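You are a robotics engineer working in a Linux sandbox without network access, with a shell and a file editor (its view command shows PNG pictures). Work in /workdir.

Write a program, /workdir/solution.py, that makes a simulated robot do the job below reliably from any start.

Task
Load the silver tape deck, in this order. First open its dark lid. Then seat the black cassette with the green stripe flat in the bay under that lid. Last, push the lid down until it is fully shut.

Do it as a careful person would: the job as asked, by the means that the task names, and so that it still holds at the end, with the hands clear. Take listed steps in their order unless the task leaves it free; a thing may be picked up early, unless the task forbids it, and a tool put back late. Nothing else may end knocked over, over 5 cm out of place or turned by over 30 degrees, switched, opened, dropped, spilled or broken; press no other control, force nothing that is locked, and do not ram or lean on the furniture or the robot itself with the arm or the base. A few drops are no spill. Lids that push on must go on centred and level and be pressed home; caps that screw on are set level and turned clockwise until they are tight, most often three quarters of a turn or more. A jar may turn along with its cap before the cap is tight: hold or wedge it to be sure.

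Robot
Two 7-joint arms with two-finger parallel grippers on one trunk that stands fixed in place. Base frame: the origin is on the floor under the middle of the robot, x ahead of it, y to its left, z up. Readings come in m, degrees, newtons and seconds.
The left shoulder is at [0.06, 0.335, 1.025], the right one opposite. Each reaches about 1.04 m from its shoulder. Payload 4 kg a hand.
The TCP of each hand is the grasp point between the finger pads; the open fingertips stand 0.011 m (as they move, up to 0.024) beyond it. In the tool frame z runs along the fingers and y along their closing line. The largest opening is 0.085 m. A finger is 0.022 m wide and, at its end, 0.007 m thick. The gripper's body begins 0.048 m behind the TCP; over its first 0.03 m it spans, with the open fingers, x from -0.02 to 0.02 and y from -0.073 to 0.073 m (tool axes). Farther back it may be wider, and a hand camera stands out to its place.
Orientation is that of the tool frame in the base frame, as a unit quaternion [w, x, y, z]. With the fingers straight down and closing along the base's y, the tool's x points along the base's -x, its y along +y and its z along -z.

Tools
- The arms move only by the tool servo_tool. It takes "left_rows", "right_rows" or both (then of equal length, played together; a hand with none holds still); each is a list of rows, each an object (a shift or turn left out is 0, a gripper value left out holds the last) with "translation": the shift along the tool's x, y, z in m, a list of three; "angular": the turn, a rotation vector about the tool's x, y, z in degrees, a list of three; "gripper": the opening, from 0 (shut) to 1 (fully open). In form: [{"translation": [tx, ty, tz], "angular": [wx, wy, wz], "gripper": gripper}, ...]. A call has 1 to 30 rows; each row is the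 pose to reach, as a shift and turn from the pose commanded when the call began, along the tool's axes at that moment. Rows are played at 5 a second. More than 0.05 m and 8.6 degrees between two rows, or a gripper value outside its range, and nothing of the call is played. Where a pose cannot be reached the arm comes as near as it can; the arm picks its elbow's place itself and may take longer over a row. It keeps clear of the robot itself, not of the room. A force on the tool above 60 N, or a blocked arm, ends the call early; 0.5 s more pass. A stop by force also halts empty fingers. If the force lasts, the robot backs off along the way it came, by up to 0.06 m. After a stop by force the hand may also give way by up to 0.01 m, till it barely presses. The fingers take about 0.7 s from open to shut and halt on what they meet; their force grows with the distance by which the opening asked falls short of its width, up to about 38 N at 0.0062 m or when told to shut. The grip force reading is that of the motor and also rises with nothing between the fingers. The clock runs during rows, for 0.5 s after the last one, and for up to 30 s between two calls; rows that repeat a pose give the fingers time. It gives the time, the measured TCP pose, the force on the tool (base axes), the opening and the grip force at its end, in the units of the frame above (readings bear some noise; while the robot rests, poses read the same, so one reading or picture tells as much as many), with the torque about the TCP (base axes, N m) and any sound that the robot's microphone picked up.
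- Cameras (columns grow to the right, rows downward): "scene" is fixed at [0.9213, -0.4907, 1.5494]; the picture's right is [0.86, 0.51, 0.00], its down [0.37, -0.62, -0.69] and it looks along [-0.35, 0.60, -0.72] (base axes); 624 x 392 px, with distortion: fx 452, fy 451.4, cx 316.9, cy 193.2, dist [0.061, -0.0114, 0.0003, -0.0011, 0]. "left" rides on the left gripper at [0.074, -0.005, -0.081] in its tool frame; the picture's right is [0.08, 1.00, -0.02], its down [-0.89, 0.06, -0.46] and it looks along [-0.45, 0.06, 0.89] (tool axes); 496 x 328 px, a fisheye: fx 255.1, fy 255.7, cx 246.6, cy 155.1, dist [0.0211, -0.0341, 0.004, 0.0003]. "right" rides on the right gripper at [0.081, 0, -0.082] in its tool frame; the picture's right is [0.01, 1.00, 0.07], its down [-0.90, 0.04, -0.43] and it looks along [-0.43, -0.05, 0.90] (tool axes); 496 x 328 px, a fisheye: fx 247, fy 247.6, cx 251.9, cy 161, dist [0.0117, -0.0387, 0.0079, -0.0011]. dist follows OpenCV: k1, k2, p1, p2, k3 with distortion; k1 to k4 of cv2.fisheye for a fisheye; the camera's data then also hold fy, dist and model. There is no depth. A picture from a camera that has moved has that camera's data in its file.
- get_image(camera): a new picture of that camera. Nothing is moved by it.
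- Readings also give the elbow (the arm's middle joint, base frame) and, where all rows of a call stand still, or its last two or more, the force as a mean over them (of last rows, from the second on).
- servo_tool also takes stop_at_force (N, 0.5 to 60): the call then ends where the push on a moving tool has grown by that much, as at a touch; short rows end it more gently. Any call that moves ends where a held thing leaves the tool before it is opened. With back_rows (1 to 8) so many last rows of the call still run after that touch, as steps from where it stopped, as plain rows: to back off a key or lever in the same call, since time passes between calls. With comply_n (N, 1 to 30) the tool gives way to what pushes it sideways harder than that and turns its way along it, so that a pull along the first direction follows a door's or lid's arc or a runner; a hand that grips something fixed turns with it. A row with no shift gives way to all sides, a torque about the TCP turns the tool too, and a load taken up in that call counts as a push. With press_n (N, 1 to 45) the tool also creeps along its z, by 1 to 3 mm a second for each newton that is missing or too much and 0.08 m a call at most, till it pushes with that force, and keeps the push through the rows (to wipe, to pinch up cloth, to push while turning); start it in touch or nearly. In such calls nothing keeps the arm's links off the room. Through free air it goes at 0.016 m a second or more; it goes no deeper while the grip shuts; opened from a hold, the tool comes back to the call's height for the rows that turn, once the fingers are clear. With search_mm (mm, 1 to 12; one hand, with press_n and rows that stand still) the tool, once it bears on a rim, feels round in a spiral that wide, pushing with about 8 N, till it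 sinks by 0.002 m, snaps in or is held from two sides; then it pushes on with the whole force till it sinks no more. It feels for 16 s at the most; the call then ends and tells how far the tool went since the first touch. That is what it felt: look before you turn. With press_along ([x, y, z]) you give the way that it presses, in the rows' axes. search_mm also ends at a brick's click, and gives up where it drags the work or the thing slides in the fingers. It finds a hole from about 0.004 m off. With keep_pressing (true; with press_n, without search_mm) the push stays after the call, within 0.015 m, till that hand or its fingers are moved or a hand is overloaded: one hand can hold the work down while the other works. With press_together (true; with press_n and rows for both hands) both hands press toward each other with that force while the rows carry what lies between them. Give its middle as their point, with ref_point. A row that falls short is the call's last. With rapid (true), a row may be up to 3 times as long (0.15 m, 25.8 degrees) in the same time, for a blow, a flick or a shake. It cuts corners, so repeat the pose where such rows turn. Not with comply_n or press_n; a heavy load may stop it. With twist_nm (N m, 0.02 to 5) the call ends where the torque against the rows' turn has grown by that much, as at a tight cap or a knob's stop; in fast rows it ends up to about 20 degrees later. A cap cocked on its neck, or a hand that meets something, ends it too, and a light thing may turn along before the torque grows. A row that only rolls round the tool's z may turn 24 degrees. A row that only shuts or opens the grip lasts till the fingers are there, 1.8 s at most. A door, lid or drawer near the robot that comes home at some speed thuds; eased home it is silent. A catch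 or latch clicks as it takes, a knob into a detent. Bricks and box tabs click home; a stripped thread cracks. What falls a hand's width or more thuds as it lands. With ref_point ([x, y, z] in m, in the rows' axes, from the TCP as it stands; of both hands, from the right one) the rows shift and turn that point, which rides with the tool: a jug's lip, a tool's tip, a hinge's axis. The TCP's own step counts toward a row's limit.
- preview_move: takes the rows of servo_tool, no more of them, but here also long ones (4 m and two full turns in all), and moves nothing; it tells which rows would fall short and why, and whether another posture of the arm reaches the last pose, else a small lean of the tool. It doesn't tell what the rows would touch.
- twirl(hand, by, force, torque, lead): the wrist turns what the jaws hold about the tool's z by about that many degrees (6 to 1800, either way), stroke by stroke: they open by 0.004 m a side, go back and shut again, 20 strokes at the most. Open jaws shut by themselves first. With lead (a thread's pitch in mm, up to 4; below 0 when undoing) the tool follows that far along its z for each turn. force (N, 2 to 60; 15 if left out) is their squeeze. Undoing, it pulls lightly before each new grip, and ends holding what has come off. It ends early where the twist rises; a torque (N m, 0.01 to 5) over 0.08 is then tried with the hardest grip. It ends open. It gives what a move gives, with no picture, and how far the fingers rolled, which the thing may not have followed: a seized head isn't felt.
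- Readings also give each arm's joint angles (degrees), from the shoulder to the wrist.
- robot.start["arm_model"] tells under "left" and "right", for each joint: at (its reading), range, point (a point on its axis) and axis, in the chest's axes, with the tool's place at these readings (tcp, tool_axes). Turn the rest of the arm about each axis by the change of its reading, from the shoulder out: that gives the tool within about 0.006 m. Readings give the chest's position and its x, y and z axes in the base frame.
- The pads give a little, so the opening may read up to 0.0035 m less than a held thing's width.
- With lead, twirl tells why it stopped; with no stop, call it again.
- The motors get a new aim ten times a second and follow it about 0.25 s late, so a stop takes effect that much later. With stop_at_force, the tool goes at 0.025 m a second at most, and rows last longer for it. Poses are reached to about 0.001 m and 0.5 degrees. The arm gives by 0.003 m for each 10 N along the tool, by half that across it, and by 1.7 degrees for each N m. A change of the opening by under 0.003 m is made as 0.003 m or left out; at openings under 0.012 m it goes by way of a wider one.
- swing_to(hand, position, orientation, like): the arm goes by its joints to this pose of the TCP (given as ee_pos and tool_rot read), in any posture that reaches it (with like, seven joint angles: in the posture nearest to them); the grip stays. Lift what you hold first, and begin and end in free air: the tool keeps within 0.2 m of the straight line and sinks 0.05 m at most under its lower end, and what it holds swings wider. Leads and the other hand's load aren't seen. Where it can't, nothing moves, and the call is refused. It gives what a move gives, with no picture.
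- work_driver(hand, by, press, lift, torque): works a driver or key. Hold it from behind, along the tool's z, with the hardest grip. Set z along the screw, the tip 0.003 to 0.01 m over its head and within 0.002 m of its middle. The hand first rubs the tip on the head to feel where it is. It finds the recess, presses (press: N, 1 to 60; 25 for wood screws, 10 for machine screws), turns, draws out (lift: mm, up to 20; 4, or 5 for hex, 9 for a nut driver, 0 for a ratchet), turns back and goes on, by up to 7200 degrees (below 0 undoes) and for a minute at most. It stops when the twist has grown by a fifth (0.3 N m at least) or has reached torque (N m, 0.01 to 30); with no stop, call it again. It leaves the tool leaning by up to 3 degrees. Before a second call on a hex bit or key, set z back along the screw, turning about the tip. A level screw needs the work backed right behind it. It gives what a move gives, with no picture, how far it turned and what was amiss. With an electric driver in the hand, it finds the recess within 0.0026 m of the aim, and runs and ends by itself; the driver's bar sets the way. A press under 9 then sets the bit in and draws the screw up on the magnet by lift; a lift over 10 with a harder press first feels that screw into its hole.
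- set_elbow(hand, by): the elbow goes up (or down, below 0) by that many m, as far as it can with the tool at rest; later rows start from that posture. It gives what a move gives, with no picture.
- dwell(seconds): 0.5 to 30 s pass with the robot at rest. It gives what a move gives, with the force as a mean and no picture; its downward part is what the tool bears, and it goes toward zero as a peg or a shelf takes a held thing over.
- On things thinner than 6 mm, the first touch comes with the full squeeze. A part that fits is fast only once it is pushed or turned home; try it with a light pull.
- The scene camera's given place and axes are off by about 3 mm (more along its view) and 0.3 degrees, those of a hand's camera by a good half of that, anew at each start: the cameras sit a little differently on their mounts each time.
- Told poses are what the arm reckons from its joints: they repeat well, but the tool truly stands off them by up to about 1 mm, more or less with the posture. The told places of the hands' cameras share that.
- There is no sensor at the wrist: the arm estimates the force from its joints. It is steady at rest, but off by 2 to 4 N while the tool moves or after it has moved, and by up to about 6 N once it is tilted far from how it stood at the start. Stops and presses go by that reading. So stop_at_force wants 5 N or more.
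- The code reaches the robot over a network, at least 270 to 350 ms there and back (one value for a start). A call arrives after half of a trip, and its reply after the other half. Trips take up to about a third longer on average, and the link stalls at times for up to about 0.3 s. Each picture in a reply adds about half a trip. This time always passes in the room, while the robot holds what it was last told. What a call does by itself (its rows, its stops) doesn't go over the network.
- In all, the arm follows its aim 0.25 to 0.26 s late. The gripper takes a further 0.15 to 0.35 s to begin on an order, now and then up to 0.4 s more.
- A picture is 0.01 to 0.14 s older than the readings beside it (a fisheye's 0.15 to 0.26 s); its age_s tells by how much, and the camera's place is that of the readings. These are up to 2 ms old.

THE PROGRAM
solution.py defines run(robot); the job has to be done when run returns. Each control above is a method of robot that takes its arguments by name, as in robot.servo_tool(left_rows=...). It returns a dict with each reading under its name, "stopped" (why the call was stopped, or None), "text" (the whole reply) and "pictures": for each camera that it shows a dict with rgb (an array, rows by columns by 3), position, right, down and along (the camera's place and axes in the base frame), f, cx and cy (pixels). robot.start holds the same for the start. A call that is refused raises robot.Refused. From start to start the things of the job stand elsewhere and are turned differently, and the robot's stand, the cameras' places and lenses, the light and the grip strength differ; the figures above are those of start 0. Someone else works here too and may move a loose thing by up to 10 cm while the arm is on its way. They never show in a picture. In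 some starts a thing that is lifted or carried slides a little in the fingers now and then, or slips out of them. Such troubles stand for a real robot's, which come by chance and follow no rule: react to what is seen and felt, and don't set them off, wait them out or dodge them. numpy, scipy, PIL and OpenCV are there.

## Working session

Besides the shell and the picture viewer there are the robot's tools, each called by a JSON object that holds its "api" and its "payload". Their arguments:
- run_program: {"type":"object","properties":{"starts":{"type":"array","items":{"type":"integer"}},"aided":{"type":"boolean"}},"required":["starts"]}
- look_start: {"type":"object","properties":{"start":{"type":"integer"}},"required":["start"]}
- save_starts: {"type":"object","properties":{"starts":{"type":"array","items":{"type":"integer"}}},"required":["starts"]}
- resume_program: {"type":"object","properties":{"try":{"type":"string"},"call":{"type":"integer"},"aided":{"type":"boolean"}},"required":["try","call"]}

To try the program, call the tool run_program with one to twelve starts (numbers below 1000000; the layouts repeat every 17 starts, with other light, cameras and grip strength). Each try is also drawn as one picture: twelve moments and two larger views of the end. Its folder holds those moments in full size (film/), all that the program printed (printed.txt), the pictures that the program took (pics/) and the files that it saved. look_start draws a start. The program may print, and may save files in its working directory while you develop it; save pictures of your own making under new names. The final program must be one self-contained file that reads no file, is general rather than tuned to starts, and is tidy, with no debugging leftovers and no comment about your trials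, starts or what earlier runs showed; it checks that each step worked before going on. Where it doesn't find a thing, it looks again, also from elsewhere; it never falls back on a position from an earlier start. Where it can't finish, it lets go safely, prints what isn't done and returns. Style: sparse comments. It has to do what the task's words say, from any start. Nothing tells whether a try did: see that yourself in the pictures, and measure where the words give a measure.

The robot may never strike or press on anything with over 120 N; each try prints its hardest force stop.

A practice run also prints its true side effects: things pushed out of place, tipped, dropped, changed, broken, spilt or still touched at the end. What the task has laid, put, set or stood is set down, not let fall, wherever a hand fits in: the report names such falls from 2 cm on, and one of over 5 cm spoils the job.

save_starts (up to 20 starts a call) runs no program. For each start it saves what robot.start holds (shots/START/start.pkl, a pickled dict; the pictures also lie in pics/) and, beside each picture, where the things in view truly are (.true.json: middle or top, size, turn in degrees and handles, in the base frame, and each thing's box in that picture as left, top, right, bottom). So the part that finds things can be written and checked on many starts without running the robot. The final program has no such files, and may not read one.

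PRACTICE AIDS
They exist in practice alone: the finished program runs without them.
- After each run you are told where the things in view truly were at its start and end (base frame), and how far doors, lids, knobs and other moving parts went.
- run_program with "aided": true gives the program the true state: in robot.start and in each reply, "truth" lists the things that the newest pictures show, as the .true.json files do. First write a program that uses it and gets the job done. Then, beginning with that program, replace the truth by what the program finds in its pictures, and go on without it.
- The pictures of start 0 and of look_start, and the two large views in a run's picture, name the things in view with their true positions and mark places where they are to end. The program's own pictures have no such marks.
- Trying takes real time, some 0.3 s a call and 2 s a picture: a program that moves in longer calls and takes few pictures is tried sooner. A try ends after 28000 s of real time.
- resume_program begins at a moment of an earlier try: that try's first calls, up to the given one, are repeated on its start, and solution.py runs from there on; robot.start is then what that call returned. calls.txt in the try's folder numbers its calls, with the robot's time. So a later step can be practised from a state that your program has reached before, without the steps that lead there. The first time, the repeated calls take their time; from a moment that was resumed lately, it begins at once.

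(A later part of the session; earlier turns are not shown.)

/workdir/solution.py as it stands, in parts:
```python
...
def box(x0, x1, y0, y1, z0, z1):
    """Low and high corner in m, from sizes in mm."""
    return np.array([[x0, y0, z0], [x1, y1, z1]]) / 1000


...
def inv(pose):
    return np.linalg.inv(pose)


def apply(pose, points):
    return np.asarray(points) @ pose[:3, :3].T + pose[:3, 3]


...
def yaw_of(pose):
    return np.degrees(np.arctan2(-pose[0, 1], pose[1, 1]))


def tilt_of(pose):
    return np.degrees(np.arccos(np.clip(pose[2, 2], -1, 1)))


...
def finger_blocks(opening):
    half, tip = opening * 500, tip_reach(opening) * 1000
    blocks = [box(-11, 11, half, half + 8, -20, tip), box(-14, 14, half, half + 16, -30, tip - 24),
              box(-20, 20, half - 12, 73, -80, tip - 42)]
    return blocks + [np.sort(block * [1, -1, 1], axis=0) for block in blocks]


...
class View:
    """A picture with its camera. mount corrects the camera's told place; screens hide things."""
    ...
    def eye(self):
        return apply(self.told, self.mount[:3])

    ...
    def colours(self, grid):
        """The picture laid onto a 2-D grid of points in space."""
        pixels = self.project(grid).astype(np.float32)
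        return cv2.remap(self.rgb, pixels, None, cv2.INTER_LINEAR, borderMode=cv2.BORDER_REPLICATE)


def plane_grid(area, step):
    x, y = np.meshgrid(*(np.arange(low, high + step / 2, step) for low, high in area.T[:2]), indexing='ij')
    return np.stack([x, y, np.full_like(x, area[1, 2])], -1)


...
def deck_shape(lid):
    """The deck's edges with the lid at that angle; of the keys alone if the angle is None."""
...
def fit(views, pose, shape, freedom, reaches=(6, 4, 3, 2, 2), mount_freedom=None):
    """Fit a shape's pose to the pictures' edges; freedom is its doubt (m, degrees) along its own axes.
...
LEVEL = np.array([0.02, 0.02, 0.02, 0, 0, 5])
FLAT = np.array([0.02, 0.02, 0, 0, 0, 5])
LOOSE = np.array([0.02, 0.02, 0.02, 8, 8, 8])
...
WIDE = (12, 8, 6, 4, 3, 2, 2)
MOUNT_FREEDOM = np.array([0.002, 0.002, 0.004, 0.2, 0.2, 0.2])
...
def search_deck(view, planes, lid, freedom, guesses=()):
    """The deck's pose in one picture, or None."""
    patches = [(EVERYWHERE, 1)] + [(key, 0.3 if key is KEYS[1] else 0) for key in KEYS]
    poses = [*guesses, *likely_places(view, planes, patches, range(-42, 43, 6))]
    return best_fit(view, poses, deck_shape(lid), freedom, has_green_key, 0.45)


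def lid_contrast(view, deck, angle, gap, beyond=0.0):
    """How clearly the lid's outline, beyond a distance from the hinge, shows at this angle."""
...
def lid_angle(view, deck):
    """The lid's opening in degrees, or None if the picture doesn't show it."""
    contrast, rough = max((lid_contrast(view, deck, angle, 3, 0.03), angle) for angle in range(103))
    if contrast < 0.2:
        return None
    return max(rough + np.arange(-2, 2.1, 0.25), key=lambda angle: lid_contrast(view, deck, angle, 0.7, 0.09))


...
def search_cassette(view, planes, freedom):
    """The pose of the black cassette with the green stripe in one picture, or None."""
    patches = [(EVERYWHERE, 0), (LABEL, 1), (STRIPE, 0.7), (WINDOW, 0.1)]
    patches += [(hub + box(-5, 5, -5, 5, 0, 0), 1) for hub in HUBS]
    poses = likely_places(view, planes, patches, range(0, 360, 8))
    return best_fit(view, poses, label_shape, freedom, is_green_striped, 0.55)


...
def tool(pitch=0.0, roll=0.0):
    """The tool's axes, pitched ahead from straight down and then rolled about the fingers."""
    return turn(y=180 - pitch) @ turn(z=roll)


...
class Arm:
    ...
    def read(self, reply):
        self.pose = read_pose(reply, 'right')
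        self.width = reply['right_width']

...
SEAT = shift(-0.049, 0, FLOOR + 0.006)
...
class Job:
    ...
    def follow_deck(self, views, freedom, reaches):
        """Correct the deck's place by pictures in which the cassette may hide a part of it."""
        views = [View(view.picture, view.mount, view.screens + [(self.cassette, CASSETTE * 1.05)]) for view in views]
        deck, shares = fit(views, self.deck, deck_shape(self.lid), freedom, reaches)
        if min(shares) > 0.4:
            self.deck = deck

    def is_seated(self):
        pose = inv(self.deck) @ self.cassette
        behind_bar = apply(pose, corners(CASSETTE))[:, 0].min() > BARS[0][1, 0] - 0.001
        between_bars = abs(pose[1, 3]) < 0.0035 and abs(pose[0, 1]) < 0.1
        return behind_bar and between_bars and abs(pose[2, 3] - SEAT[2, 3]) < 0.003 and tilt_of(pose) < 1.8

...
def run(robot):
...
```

View /workdir/runs/028_start7301/film.png

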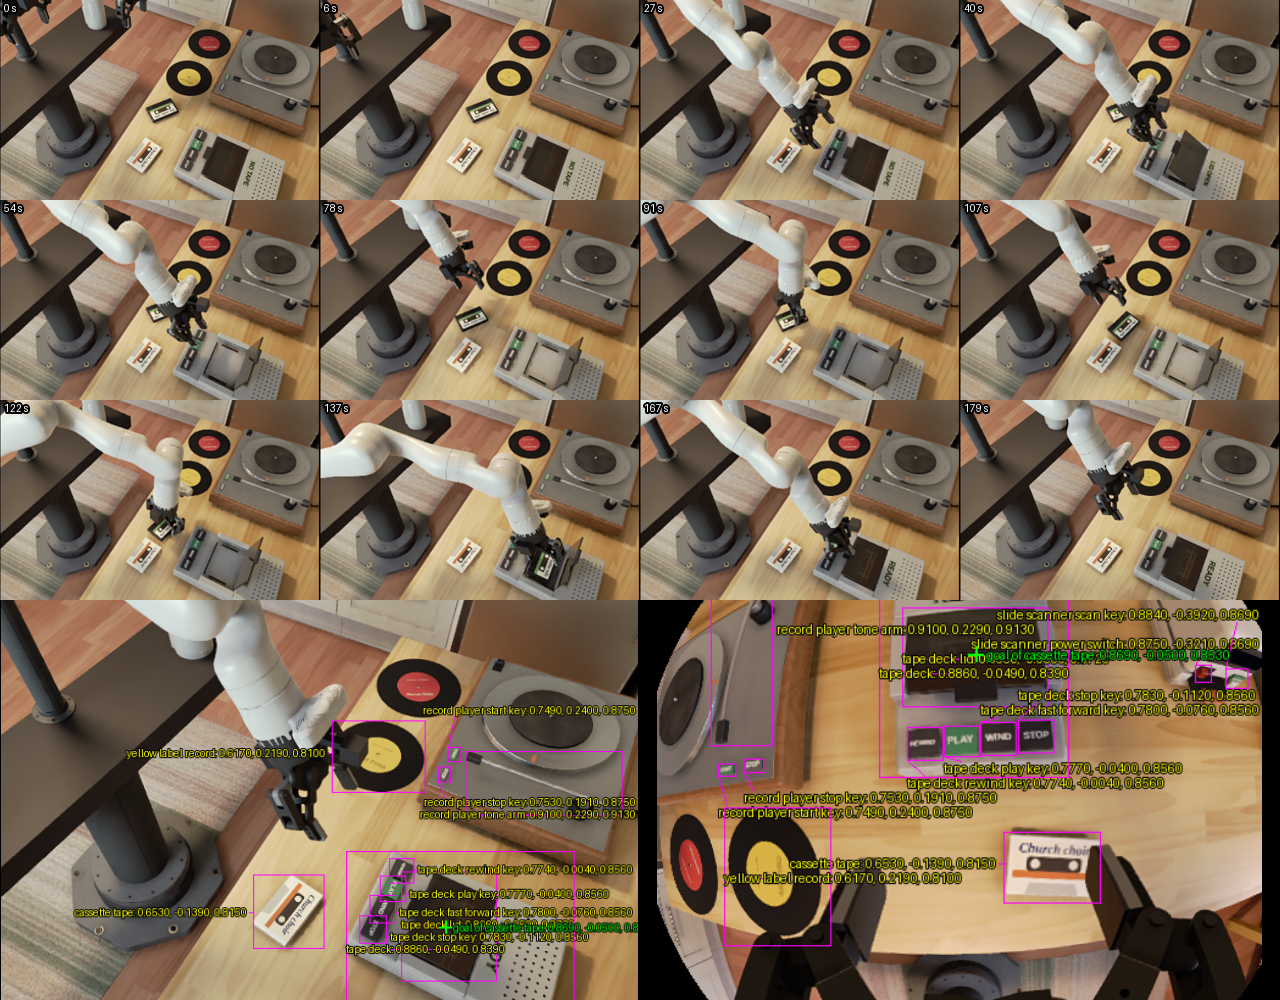

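View /workdir/runs/028_start116/film.png

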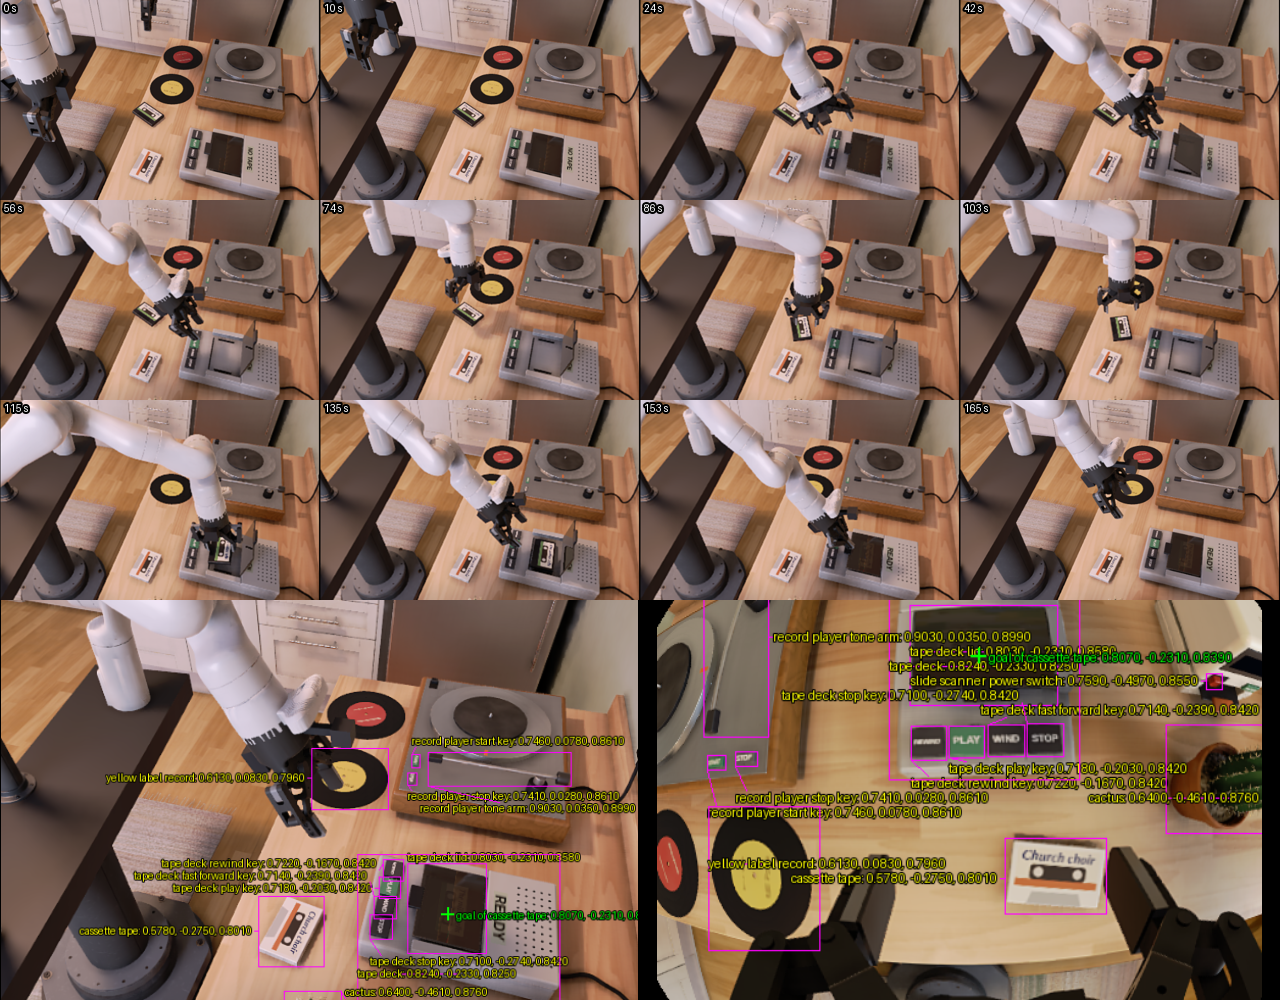

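View /workdir/runs/028_start118/film.png

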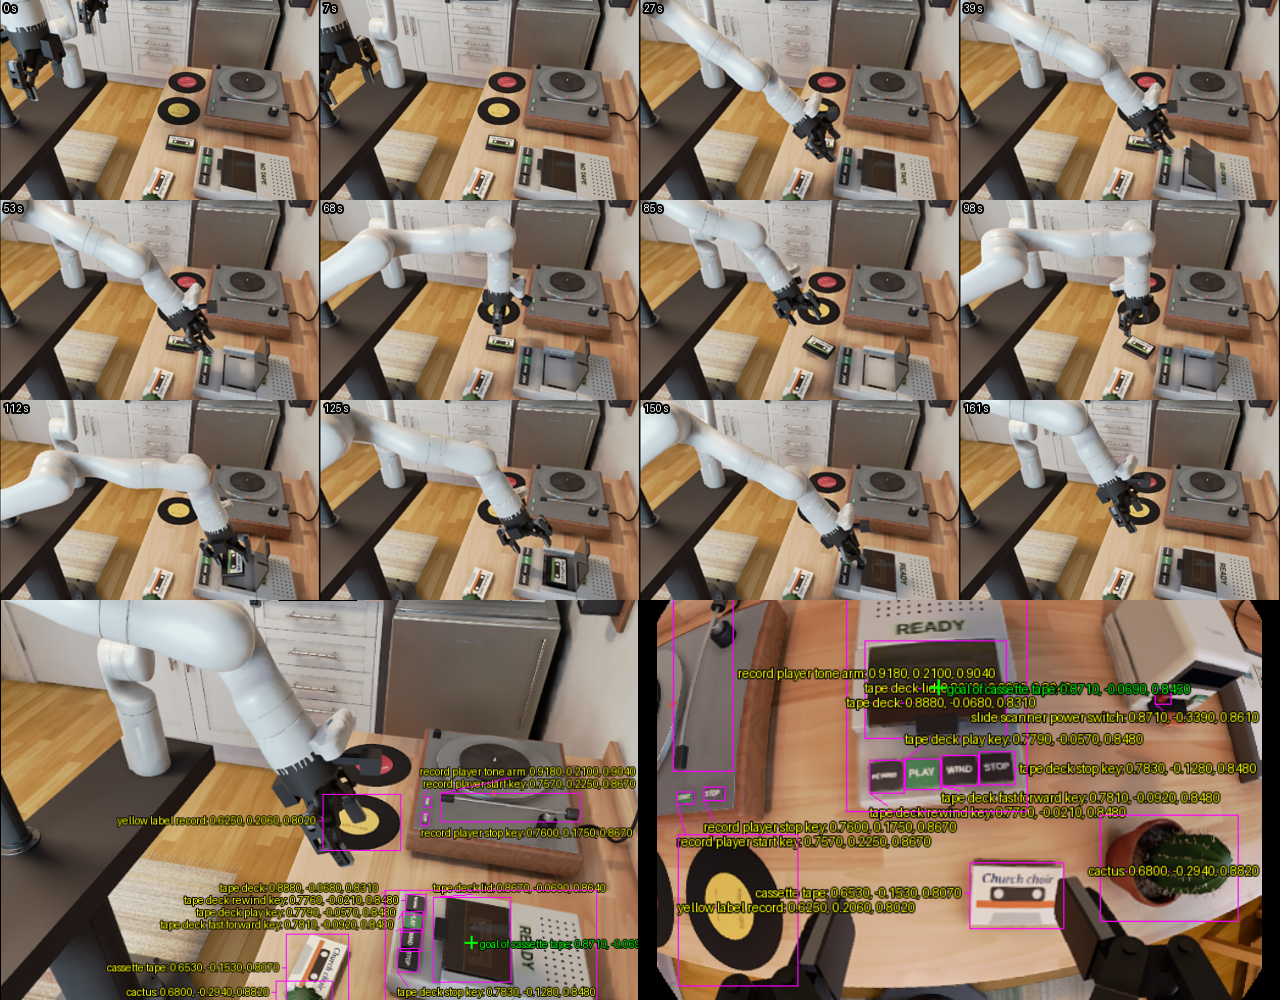

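View /workdir/runs/028_start999001/film.png

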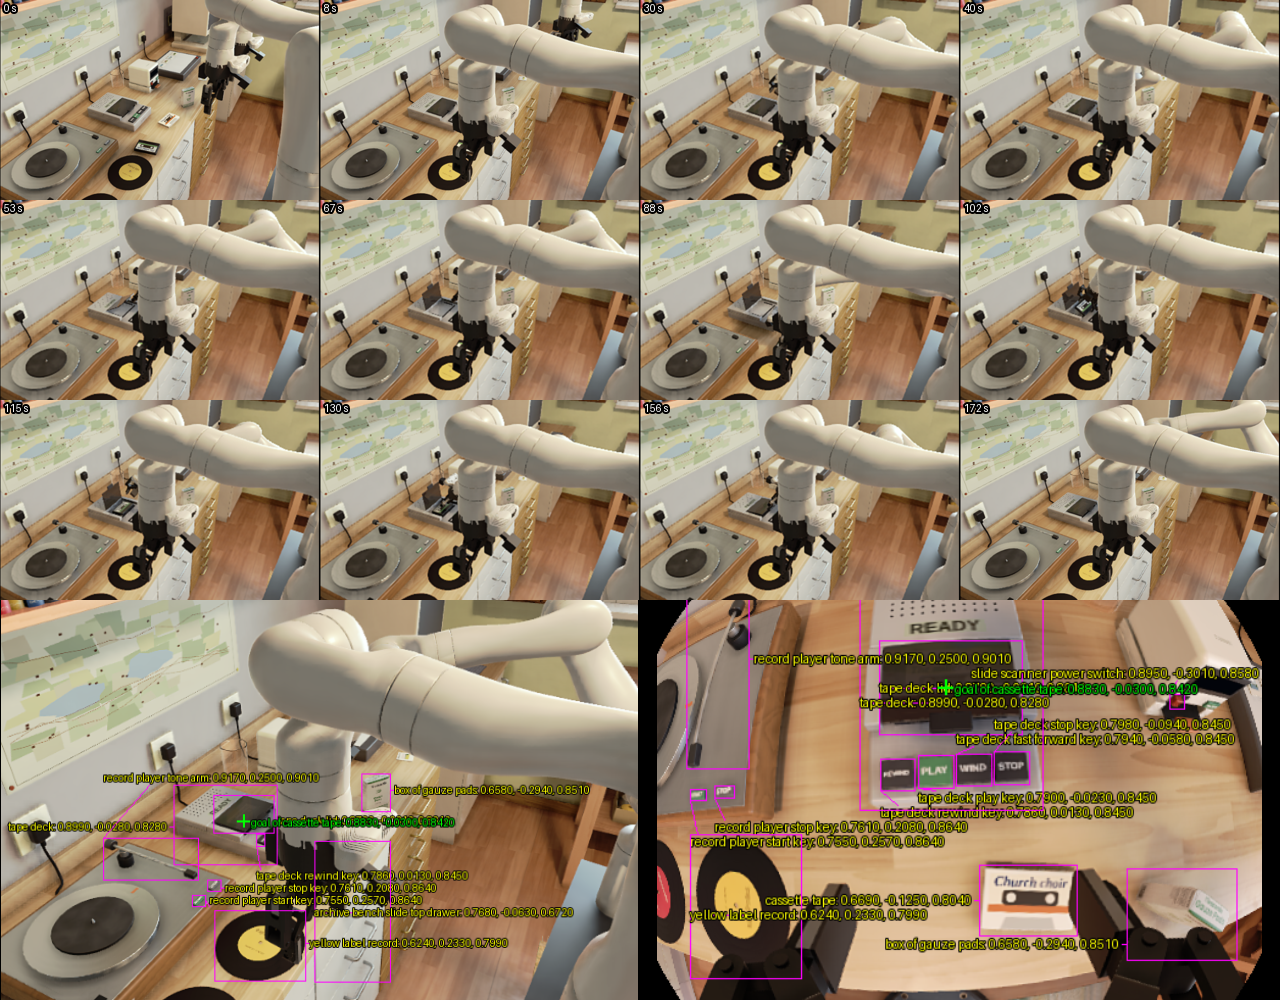

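View /workdir/runs/028_start500017/film.png

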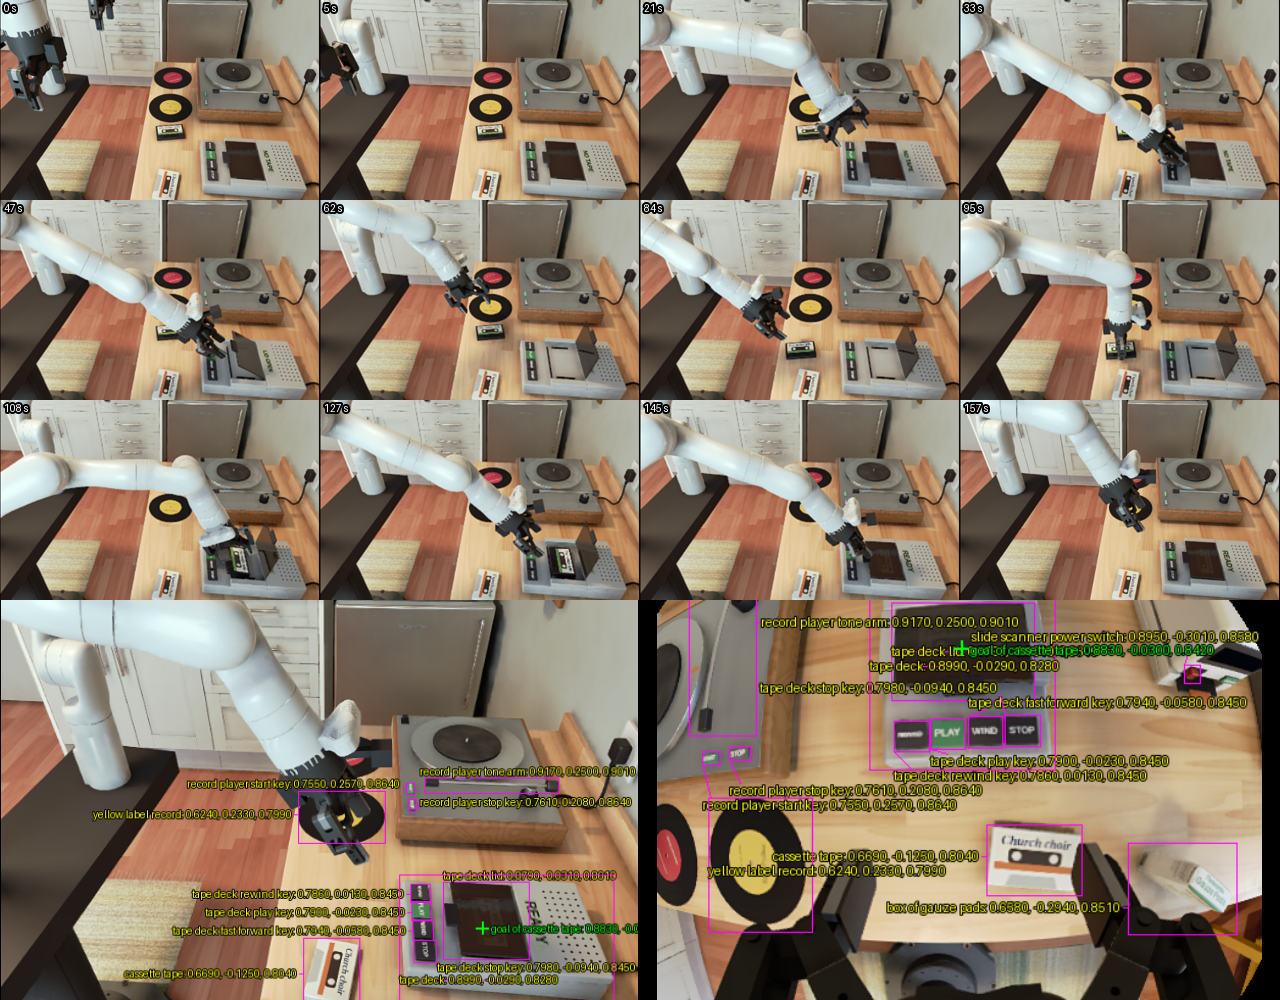

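View /workdir/runs/028_start112/film.png

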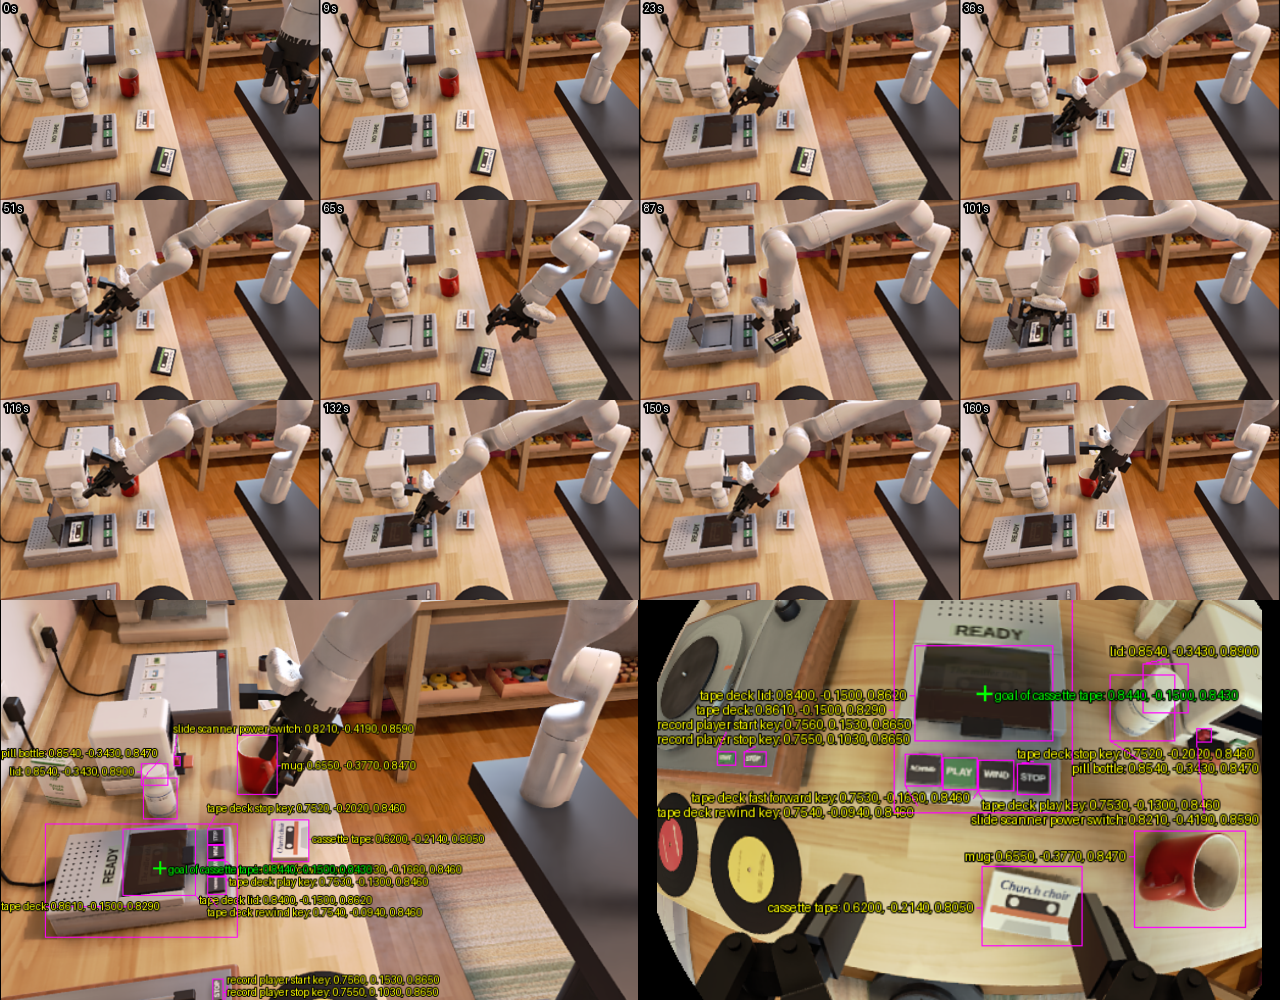

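```bash
cd /workdir/runs; for s in 111 113 115 88042 112 116 118 500017 7301 999001; do echo -n "$s: "; awk '{printf "%s", ($4=="get_image"?"P":($4=="swing_to"?"W":"s"))}' 028_start$s/calls.txt; echo; done
```

```text
111: sWPsPsPssPsPsssssssPssssPsPsPssPssPsssPsPsssssPsPsPssssssssPss
113: sWPsPsPssPsPsssssssPssssPsPsPsssPssPsssPsPsssssPsPsPssssssssPss
115: sWPsPsPssPsPsssssssPssssPsPsPssPssPsssPsPssssssPsPsPssssssssPss
88042: sWPsPsPssPsPsssssssPssssPsPsPssPssPsssPsPssssssPsPsPssssssssPss
112: sWPsPsPssPsPsssssssPssssPsPsPssPssPsssPsPsssssPsPsPssssssssPsssssPss
116: sWPsPsPssPsPsssssssPssssPsPsPsssPssPsssssPsPsPssPssPssPsPsssssPsPsPssssssssPss
118: sWPsPsPssPsPsssssssPssssPsPsPssPssPsssssPsPsPsssPssPssPsPsssssPsPsPssssssssPss
500017: sWPsPsPssPsPsssssssPssssPsPsPssPssPsPsPssPssPsssPsPssssssPsPsPssssssssPss
7301: sWPsPsPssPsPsssssssPssssPsPsPssPssPsPsPssPssPsssssPsPsPssPssPssPsPsssssPsPsPssssssssPss
999001: sWPssPssPsPssPsPsssssssPssssPsPsPssPssPsssPsPssssssPsPsPsssssPsPsPssssssssPss
```

```bash
cd /workdir/runs; ls 028_start112/pics 028_start999001/pics | grep png | tr '\n' ' '; echo; cat ../dev/harness.py; ls ../dev; cat 028_start999001/calls.txt | tr '\n' ';'
```

```text
000_left.png 000_right.png 000_scene.png 004_scene.png 007_right.png 009_right.png 013_right.png 016_right.png 026_right.png 033_right.png 036_right.png 038_right.png 042_right.png 046_right.png 051_right.png 054_right.png 061_right.png 064_right.png 066_right.png 078_right.png 086_right.png 000_left.png 000_right.png 000_scene.png 004_scene.png 008_right.png 012_right.png 015_right.png 019_right.png 022_right.png 032_right.png 039_right.png 042_right.png 044_right.png 048_right.png 052_right.png 057_right.png 059_right.png 069_right.png 071_right.png 074_right.png 081_right.png 084_right.png 086_right.png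 098_right.png 


# ================= development harness =================
import pickle, sys, traceback
np.set_printoptions(precision=1, suppress=True, linewidth=200)
_log = open('log.txt', 'w')
def L(*a):
    print(*a, file=_log, flush=True)

class Spy:
    def __init__(self, robot):
        self._r = robot; self.start = robot.start; self.Refused = robot.Refused; self.n = 0; self.calls = 0; self.truth = robot.start.get('truth'); self.t = 0
    def get_image(self, **kw):
        r = self._r.get_image(**kw); self.n += 1; self.calls += 1
        self.truth = r.get('truth')
        J = self.job
        pickle.dump(dict(pictures=r['pictures'], truth=self.truth, pose=J.arm.pose, width=J.arm.width, mount=J.arm.mount.copy(), deck=J.deck, lid=J.lid, cassette=J.cassette, held=J.held), open(f'p{self.n:02d}.pkl', 'wb'))
        L(f'      #{self.calls} pic p{self.n:02d}', kw['camera'], r.get('right_width'))
        return r
    def __getattr__(self, name):
        f = getattr(self._r, name)
        def g(**kw):
            self.calls += 1
            try: r = f(**kw)
            except self.Refused as e:
                L('      REFUSED', name, e); print('REFUSED', name, e); raise
            self.t = r.get('t', self.t); self.last = r
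            notes = {k: v for k, v in r.items() if not k.startswith(('left_', 'right_', 'chest')) and k not in ('text', 't', 'truth', 'pictures', 'stops so far') and not k.startswith('stopped in') and 'joints allow' not in k and v}
            L(f'      #{self.calls} t{self.t}', name, len(kw.get('right_rows', [])), r.get('right_ee_pos'), 'F', r.get('right_force'), 'w', r.get('right_width'), r.get('right_finger_force'), 'q', np.round(r.get('right_joint angles')).astype(int), notes or '')
            if notes: print(f'#{self.calls} t{self.t}', str(notes).replace(' (right hand)', '').replace("'stopped': ", '')[:55])
            return r
        return g

def _state(job):
    out = []
    th = job.robot.truth or []
    if job.deck is not None:
        out += ['deck', job.deck[:3, 3] * 1000, round(yaw_of(job.deck), 1), 'lid', job.lid]
        for t in th:
            if t['name'] == 'tape deck lid':
                out += ['ERR', (job.deck[:3, 3] - t['pivot']) * 1000, 'true', t['now']]; break
    if job.cassette is not None:
        c = inv(job.deck) @ job.cassette
        out += ['cas', job.cassette[:3, 3] * 1000, 'rel', c[:3, 3] * 1000, round(yaw_of(c), 1), 'tilt', round(tilt_of(c), 1)]
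        cs = [t for t in th if t['name'] == 'cassette tape']
        if cs:
            now = job.cassette if job.held is None else job.arm.pose @ job.held
            t = min(cs, key=lambda t: np.linalg.norm(now[:3, 3] - t['centre']))
            out += ['ERR', (now[:3, 3] - t['centre']) * 1000, 'tilt', t['tilt']]
    if job.held is not None:
        out += ['held', job.held[:3, 3] * 1000, np.degrees(job.held[:2, 2])]
    return out

def _wrap(name):
    f = getattr(Job, name)
    def g(self, *a, **k):
        L('>', name)
        r = f(self, *a, **k)
        L('<', name, r if isinstance(r, (bool, np.bool_, type(None))) else '*', *_state(self))
        _seq.append(name[:9] + {True: '+', False: '-'}.get(r if isinstance(r, (bool, np.bool_)) else None, ''))
        return r
    setattr(Job, name, g)
_seq = []
for _n in ['measure_deck', 'inspect_deck', 'measure_cassette', 'is_seated', 'lift_tab', 'push_lid_up', 'shut_lid', 'pick', 'aim_at_bay', 'insert', 'slide', 'rake', 'put_back']:
    if hasattr(Job, _n): _wrap(_n)
_init = Job.__init__
def _i(self, robot):
    robot.job = self; _init(self, robot)
Job.__init__ = _i
_run = run
def run(robot):
    spy = Spy(robot)
    try: (globals().get('experiment') or _run)(spy)
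    finally:
        print(' '.join(s for s in _seq if not s.startswith(('inspect', 'measure_', 'aim', 'is_seated-'))), 't', spy.t, 'pics', spy.n)
ba.py
base.py
build.sh
c1.py
cam.py
dv.py
dw.py
e1.py
e2.py
e3.py
e4.py
e5.py
e6.py
full.py
harness.py
kin.py
mont.py
p1_vision.py
p2_arm.py
p3_job.py
reach.py
t1.py
t2.py
t3.py
t4.py
t5.py
t6.py
t7.py
tr.py
v1_final.py
x1.py
x2.py
x3.py
x4.py
1 4.0 s servo_tool;2 7.7 s swing_to;3 8.0 s get_image;4 15.7 s servo_tool;5 17.2 s servo_tool;6 17.6 s get_image;7 24.1 s servo_tool;8 25.5 s servo_tool;9 25.8 s get_image;10 29.5 s servo_tool;11 29.8 s get_image;12 34.8 s servo_tool;13 36.5 s servo_tool;14 36.8 s get_image;15 40.4 s servo_tool;16 40.7 s get_image;17 43.2 s servo_tool;18 45.0 s servo_tool;19 46.6 s servo_tool;20 49.3 s servo_tool;21 50.7 s servo_tool;22 52.9 s servo_tool;23 56.4 s servo_tool;24 56.8 s get_image;25 60.8 s servo_tool;26 64.9 s servo_tool;27 66.9 s servo_tool;28 70.3 s servo_tool;29 70.7 s get_image;30 75.2 s servo_tool;31 75.6 s get_image;32 79.5 s servo_tool;33 79.8 s get_image;34 82.8 s servo_tool;35 84.6 s servo_tool;36 84.9 s get_image;37 86.6 s servo_tool;38 88.2 s servo_tool;39 88.5 s get_image;40 90.6 s servo_tool;41 95.6 s servo_tool;42 97.0 s servo_tool;43 97.3 s get_image;44 99.3 s servo_tool;45 99.6 s get_image;46 101.9 s servo_tool;47 103.3 s servo_tool;48 106.1 s servo_tool;49 108.2 s servo_tool;50 113.0 s servo_tool;51 114.7 s servo_tool;52 115.0 s get_image;53 117.5 s servo_tool;54 117.8 s get_image;55 121.7 s servo_tool;56 122.0 s get_image;57 125.6 s servo_tool;58 127.8 s servo_tool;59 129.5 s servo_tool;60 131.5 s servo_tool;61 134.9 s servo_tool;62 135.2 s get_image;63 137.7 s servo_tool;64 138.0 s get_image;65 141.8 s servo_tool;66 142.2 s get_image;67 144.3 s servo_tool;68 146.8 s servo_tool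;69 151.8 s servo_tool;70 153.4 s servo_tool;71 156.4 s servo_tool;72 160.3 s servo_tool;73 161.9 s servo_tool;74 165.4 s servo_tool;75 165.7 s get_image;76 168.2 s servo_tool;77 171.6 s servo_tool;
```

```bash
cd /workdir; cmp solution.py runs/028_start112/solution.py && echo same_as_tested
python3 - <<'E'
from PIL import Image, ImageDraw
items=[('112','026'),('112','009'),('112','078'),('112','086'),('999001','008'),('999001','012'),('999001','059'),('999001','071'),('999001','074'),('999001','084'),('999001','086'),('999001','098')]
W=Image.new('RGB',(496*3,328*4))
for i,(s,n) in enumerate(items):
    im=Image.open(f'runs/028_start{s}/pics/{n}_right.png').convert('RGB').resize((496,328))
    ImageDraw.Draw(im).text((4,4),f'{s} {n}',fill=(255,255,0))
    W.paste(im,(496*(i%3),328*(i//3)))
W.save('/tmp/check_extra.png')
E
cat runs/028_start112/pics/078_right.json; ls runs/028_start112/pics | head -20
```

```text
same_as_tested
{"position": [0.7149, -0.0875, 1.0074], "right": [0.8758, 0.0474, 0.4804], "down": [-0.138, -0.9291, 0.3432], "along": [0.4626, -0.3668, -0.8071], "f": 248.2, "cx": 262.2, "cy": 161.4, "fy": 248.8, "dist": [0.0207, -0.0212, 0.0066, -0.0012], "model": "fisheye", "age_s": 0.232}000_left.json
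000_left.png
000_right.json
000_right.png
000_scene.json
000_scene.png
004_scene.json
004_scene.png
007_right.json
007_right.png
009_right.json
009_right.png
013_right.json
013_right.png
016_right.json
016_right.png
026_right.json
026_right.png
033_right.json
033_right.png
```

View /tmp/check_extra.png

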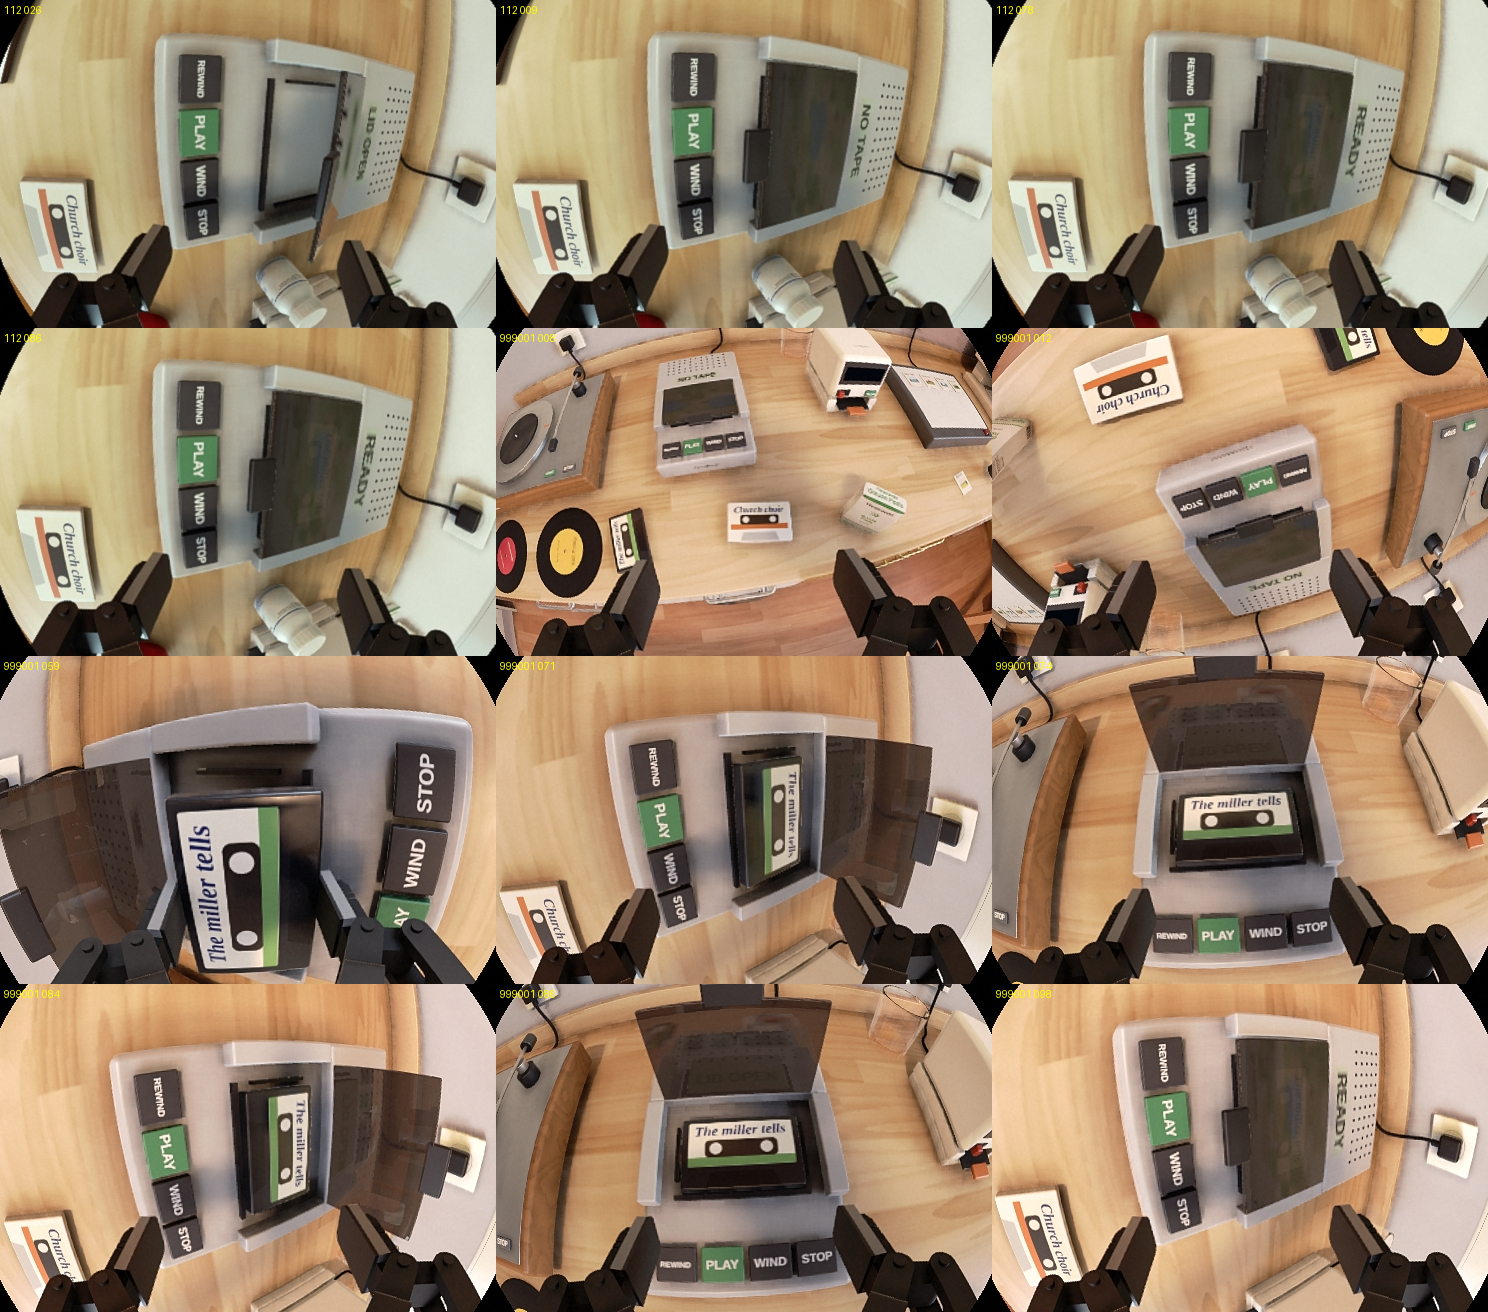

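```bash
cd /workdir; ls -d runs/*start10[2-9] runs/*start110; cat > dev/t8.py <<'E'
import sys, glob, json, os, importlib.util
import numpy as np
from PIL import Image
from multiprocessing import Pool
spec = importlib.util.spec_from_file_location('S', sys.argv[1]); S = importlib.util.module_from_spec(spec); spec.loader.exec_module(S)
globals().update({k: v for k, v in vars(S).items() if not k.startswith('__')})
np.set_printoptions(precision=1, suppress=True, linewidth=200)
def load(p):
    d = json.load(open(p[:-4] + '.json')); d['rgb'] = np.array(Image.open(p).convert('RGB')); return d
def replay(run):
    ps = sorted(glob.glob(run + '/pics/*_right.png'))
    cam = inv(tool()) @ View(load(ps[0])).told; cam[:3, 3] = [0.079, 0, -0.082]
    mount = np.zeros(6)
    def mk(p):
        d = load(p); pose = View(d).told @ inv(cam)
        return View(d, mount, [(pose, b) for b in finger_blocks(0.085)])
    V = [mk(p) for p in ps[1:]]
    while V[0].told[2, 3] > 1.15: V.pop(0)
    views = V[:4]
    deck = search_deck(views[0], [(np.eye(4), box(600, 1000, -400, 300, 0, z)) for z in (820, 850, 880)], None, LEVEL)
    deck, _ = fit(views, deck, deck_shape(None), LEVEL, WIDE, MOUNT_FREEDOM)
    lid0 = lid_angle(views[1], deck)
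    deck, _ = fit(views, deck, deck_shape(lid0), LEVEL, mount_freedom=MOUNT_FREEDOM)
    return V, deck, lid0
def one(run):
    V, deck, lid0 = replay(run)
    out = [run.split('start')[1], 'lid0', lid0, lid_angle(V[1], deck)]
    def inspect(view, deck):
        d = search_deck(view, [(deck, box(-260, -20, -120, 120, 0, -13.9))], None, FLAT, [deck])
        lid = lid_angle(view, d)
        d2 = fit([view], d, deck_shape(lid), FLAT)[0]
        return d2, lid, d
    for v in V[4:6]: deck, lid, _ = inspect(v, deck)
    ends = 2 if run.endswith('start112') else 1
    J = Job.__new__(Job); J.deck, J.lid = deck, lid
    for off in ([3, 0] if run.endswith('999001') else [0]):
        vs = V[len(V) - ends - off - 2:len(V) - ends - off]
        seen = search_cassette(vs[1], [(deck @ SEAT, box(-140, 140, -140, 140, 0, 6))], LOOSE)
        J.cassette, sh = fit(vs, seen, label_shape, LOOSE)
        J.follow_deck(vs, FLAT, WIDE)
        c = inv(J.deck @ SEAT) @ J.cassette
        out += ['| cas', c[:3, 3] * 1000, 'tilt', round(tilt_of(c), 2), np.degrees(c[:2, 2]), bool(J.is_seated())]
    deck = J.deck
    for v in V[-ends:]:
        d2, lid, d = inspect(v, deck)
        out += ['| lid', lid, 'refit', lid_angle(v, d2), (inv(d2) @ d)[:2, 3] * 1000, round(yaw_of(inv(d2) @ d), 2)]
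        deck = d2
    return out
if __name__ == '__main__':
    runs = [r for pat in sys.argv[2:] for r in sorted(glob.glob(pat))]
    with Pool(4) as P:
        for o in P.imap(one, runs): print(*o)
E
OMP_NUM_THREADS=1 timeout 550 python3 dev/t8.py solution.py 'runs/028_*' 'runs/*start10[2-9]'
```

```text
runs/025_start102
runs/025_start103
runs/025_start104
runs/025_start105
runs/025_start106
runs/025_start107
runs/025_start108
runs/025_start109
runs/025_start110
runs/026_start110
runs/027_start110
111 lid0 0.5 0.5 | cas [-1.2  0.6  0. ] tilt 0.14 [0.1 0.1] True | lid 0.5 refit 0.5 [-0.  -0.1] -0.06
112 lid0 0.0 0.0 | cas [0.6 0.5 0.1] tilt 0.47 [-0.2 -0.4] True | lid 3.0 refit 3.0 [ 0.  -0.1] -0.02 | lid 0.5 refit 0.25 [-0.1 -0.5] -0.17
113 lid0 0.5 0.5 | cas [-0.1 -0.4  0. ] tilt 0.27 [-0.3 -0.1] True | lid -0.5 refit 0.5 [ 1.1 -3. ] -1.21
114 lid0 0.5 0.5 | cas [-1.1 -0.7 -0.3] tilt 0.21 [ 0.  -0.2] True | lid -0.5 refit 0.75 [ 1.  -3.3] -1.35
115 lid0 0.0 0.0 | cas [-1.3 -1.1 -0. ] tilt 0.33 [ 0.  -0.3] True | lid -0.5 refit 0.5 [ 1.  -3.6] -1.44
116 lid0 0.25 0.25 | cas [-1.1 -0.1  0. ] tilt 0.18 [-0.2 -0.1] True | lid 0.25 refit 0.5 [-0.1 -0.3] -0.1
117 lid0 0.0 0.25 | cas [-0.1 -0.  -0.5] tilt 0.12 [-0.1 -0.1] True | lid 0.5 refit 0.5 [ 0.  -0.5] -0.14
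118 lid0 0.25 0.5 | cas [-1.2 -1.4 -0.2] tilt 0.15 [-0.  -0.2] True | lid 0.5 refit 0.5 [-0.  -0.3] -0.13
500017 lid0 0.25 0.5 | cas [-0.6  0.1 -0.5] tilt 0.13 [-0.1 -0.1] True | lid 0.5 refit 0.5 [ 0.  -0.3] -0.12
7301 lid0 0.25 0.5 | cas [ 0.3  0.3 -0. ] tilt 0.41 [-0.4 -0.1] True | lid 0.5 refit 0.5 [ 0.  -0.3] -0.07
88042 lid0 0.25 0.25 | cas [-2.1 -1.2  0.5] tilt 0.4 [ 0.  -0.4] True | lid 0.25 refit 0.5 [-0.  -0.4] -0.13
999001 lid0 0.0 0.0 | cas [-2.6 -1.8  2. ] tilt 4.72 [ 4.7 -0.2] False | cas [-0.7 -0.7  0.1] tilt 0.36 [ 0.2 -0.3] True | lid 0.25 refit 0.25 [-0.   0.2] 0.03
102 lid0 0.25 0.25 | cas [-0.7 -0.1  0.4] tilt 0.46 [ 0.2 -0.4] True | lid 0.25 refit 0.25 [ 0.  -0.4] -0.15
103 lid0 0.0 0.25 | cas [-1.4  0.8 -0.2] tilt 0.08 [0.  0.1] True | lid 0.5 refit 0.5 [ 0.  -0.2] -0.08
104 lid0 0.0 0.0 | cas [-0.1  0.9 -0.1] tilt 0.18 [ 0.1 -0.2] True | lid 0.25 refit 0.25 [ 0.1 -0.5] -0.18
105 lid0 0.5 0.75 | cas [-1.6  0.6  0.6] tilt 0.44 [-0.3 -0.3] True | lid 1.0 refit 0.75 [-0.1 -0. ] -0.01
106 lid0 0.5 0.5 | cas [-1.2  0.2 -0.3] tilt 0.19 [-0.2  0.1] True | lid 0.5 refit 0.5 [ 0.  -0.2] -0.08
107 lid0 0.5 0.5 | cas [-1.3 -0.2 -0.2] tilt 0.14 [-0.1 -0.1] True | lid 0.5 refit 0.5 [ 0.1 -0.3] -0.08
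108 lid0 1.0 0.75 | cas [ 0.1 -0.7  0.7] tilt 0.33 [-0.3 -0.1] True | lid -0.5 refit 0.5 [ 0.9 -2.6] -1.09
109 lid0 0.5 0.5 | cas [-1.2  0.1  0.1] tilt 0.19 [-0.1 -0.2] True | lid 0.5 refit 0.5 [ 0.  -0.6] -0.2
```

```bash
cd /workdir; cat > dev/t9.py <<'E'
import sys; sys.argv=['x','solution.py']
exec(open('dev/t8.py').read().split("def one(run)")[0])
V, deck, lid0 = replay('runs/028_start112')
crops=[]
for name, v in (('start', V[1]), ('push1', V[-2]), ('push2', V[-1])):
    d = fit([v], deck, deck_shape(0), FLAT)[0]
    print(name, (inv(deck)@d)[:3,3]*1000)
    print(' rough', np.array([lid_contrast(v, d, a, 3, 0.03) for a in range(0, 9)])*100)
    print(' fine ', np.array([lid_contrast(v, d, a, 0.7, 0.09) for a in np.arange(-1, 5.1, 0.25)])*100)
    g = plane_grid(box(-125, -70, -85, 85, 0, 1), 0.0002)
    crops.append(v.colours(apply(d, g)).astype(np.uint8)[::-1, ::-1])
Image.fromarray(np.concatenate(crops)).save('/tmp/lid112.png')
E
python3 dev/t9.py
```

```text
start [-0.2  0.6  0. ]
 rough [47.1 55.6 63.  51.9 41.2 35.2 24.3 16.4 16.9]
 fine  [ 5.4 11.7 17.2 21.7 24.6 25.6 24.6 21.5 17.  11.8  8.5  6.4  5.   4.6  5.2  7.  10.1 12.9 15.5 16.6 15.5 12.3  7.8  3.5 -0.4]
push1 [-0.1 -0.1  0. ]
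 rough [43.3 55.3 63.7 52.5 45.1 34.9 20.  15.7 16.5]
 fine  [-1.4  4.5 10.4 15.5 18.9 20.3 19.3 16.5 12.4  8.7  7.1  7.6  9.9 13.4 17.1 20.5 21.9 20.9 18.2 13.6  8.5  3.4 -0.4 -2.8 -3.9]
push2 [-0.  -0.1  0. ]
 rough [44.7 56.1 62.4 50.5 42.3 29.7 19.  16.6 17.6]
 fine  [-1.   5.2 11.4 16.5 20.1 21.6 20.8 18.1 14.6 11.5 10.9 11.8 14.1 16.3 17.8 18.  16.2 13.2  9.6  6.2  3.3  0.7 -0.7 -1.7 -1.6]
```

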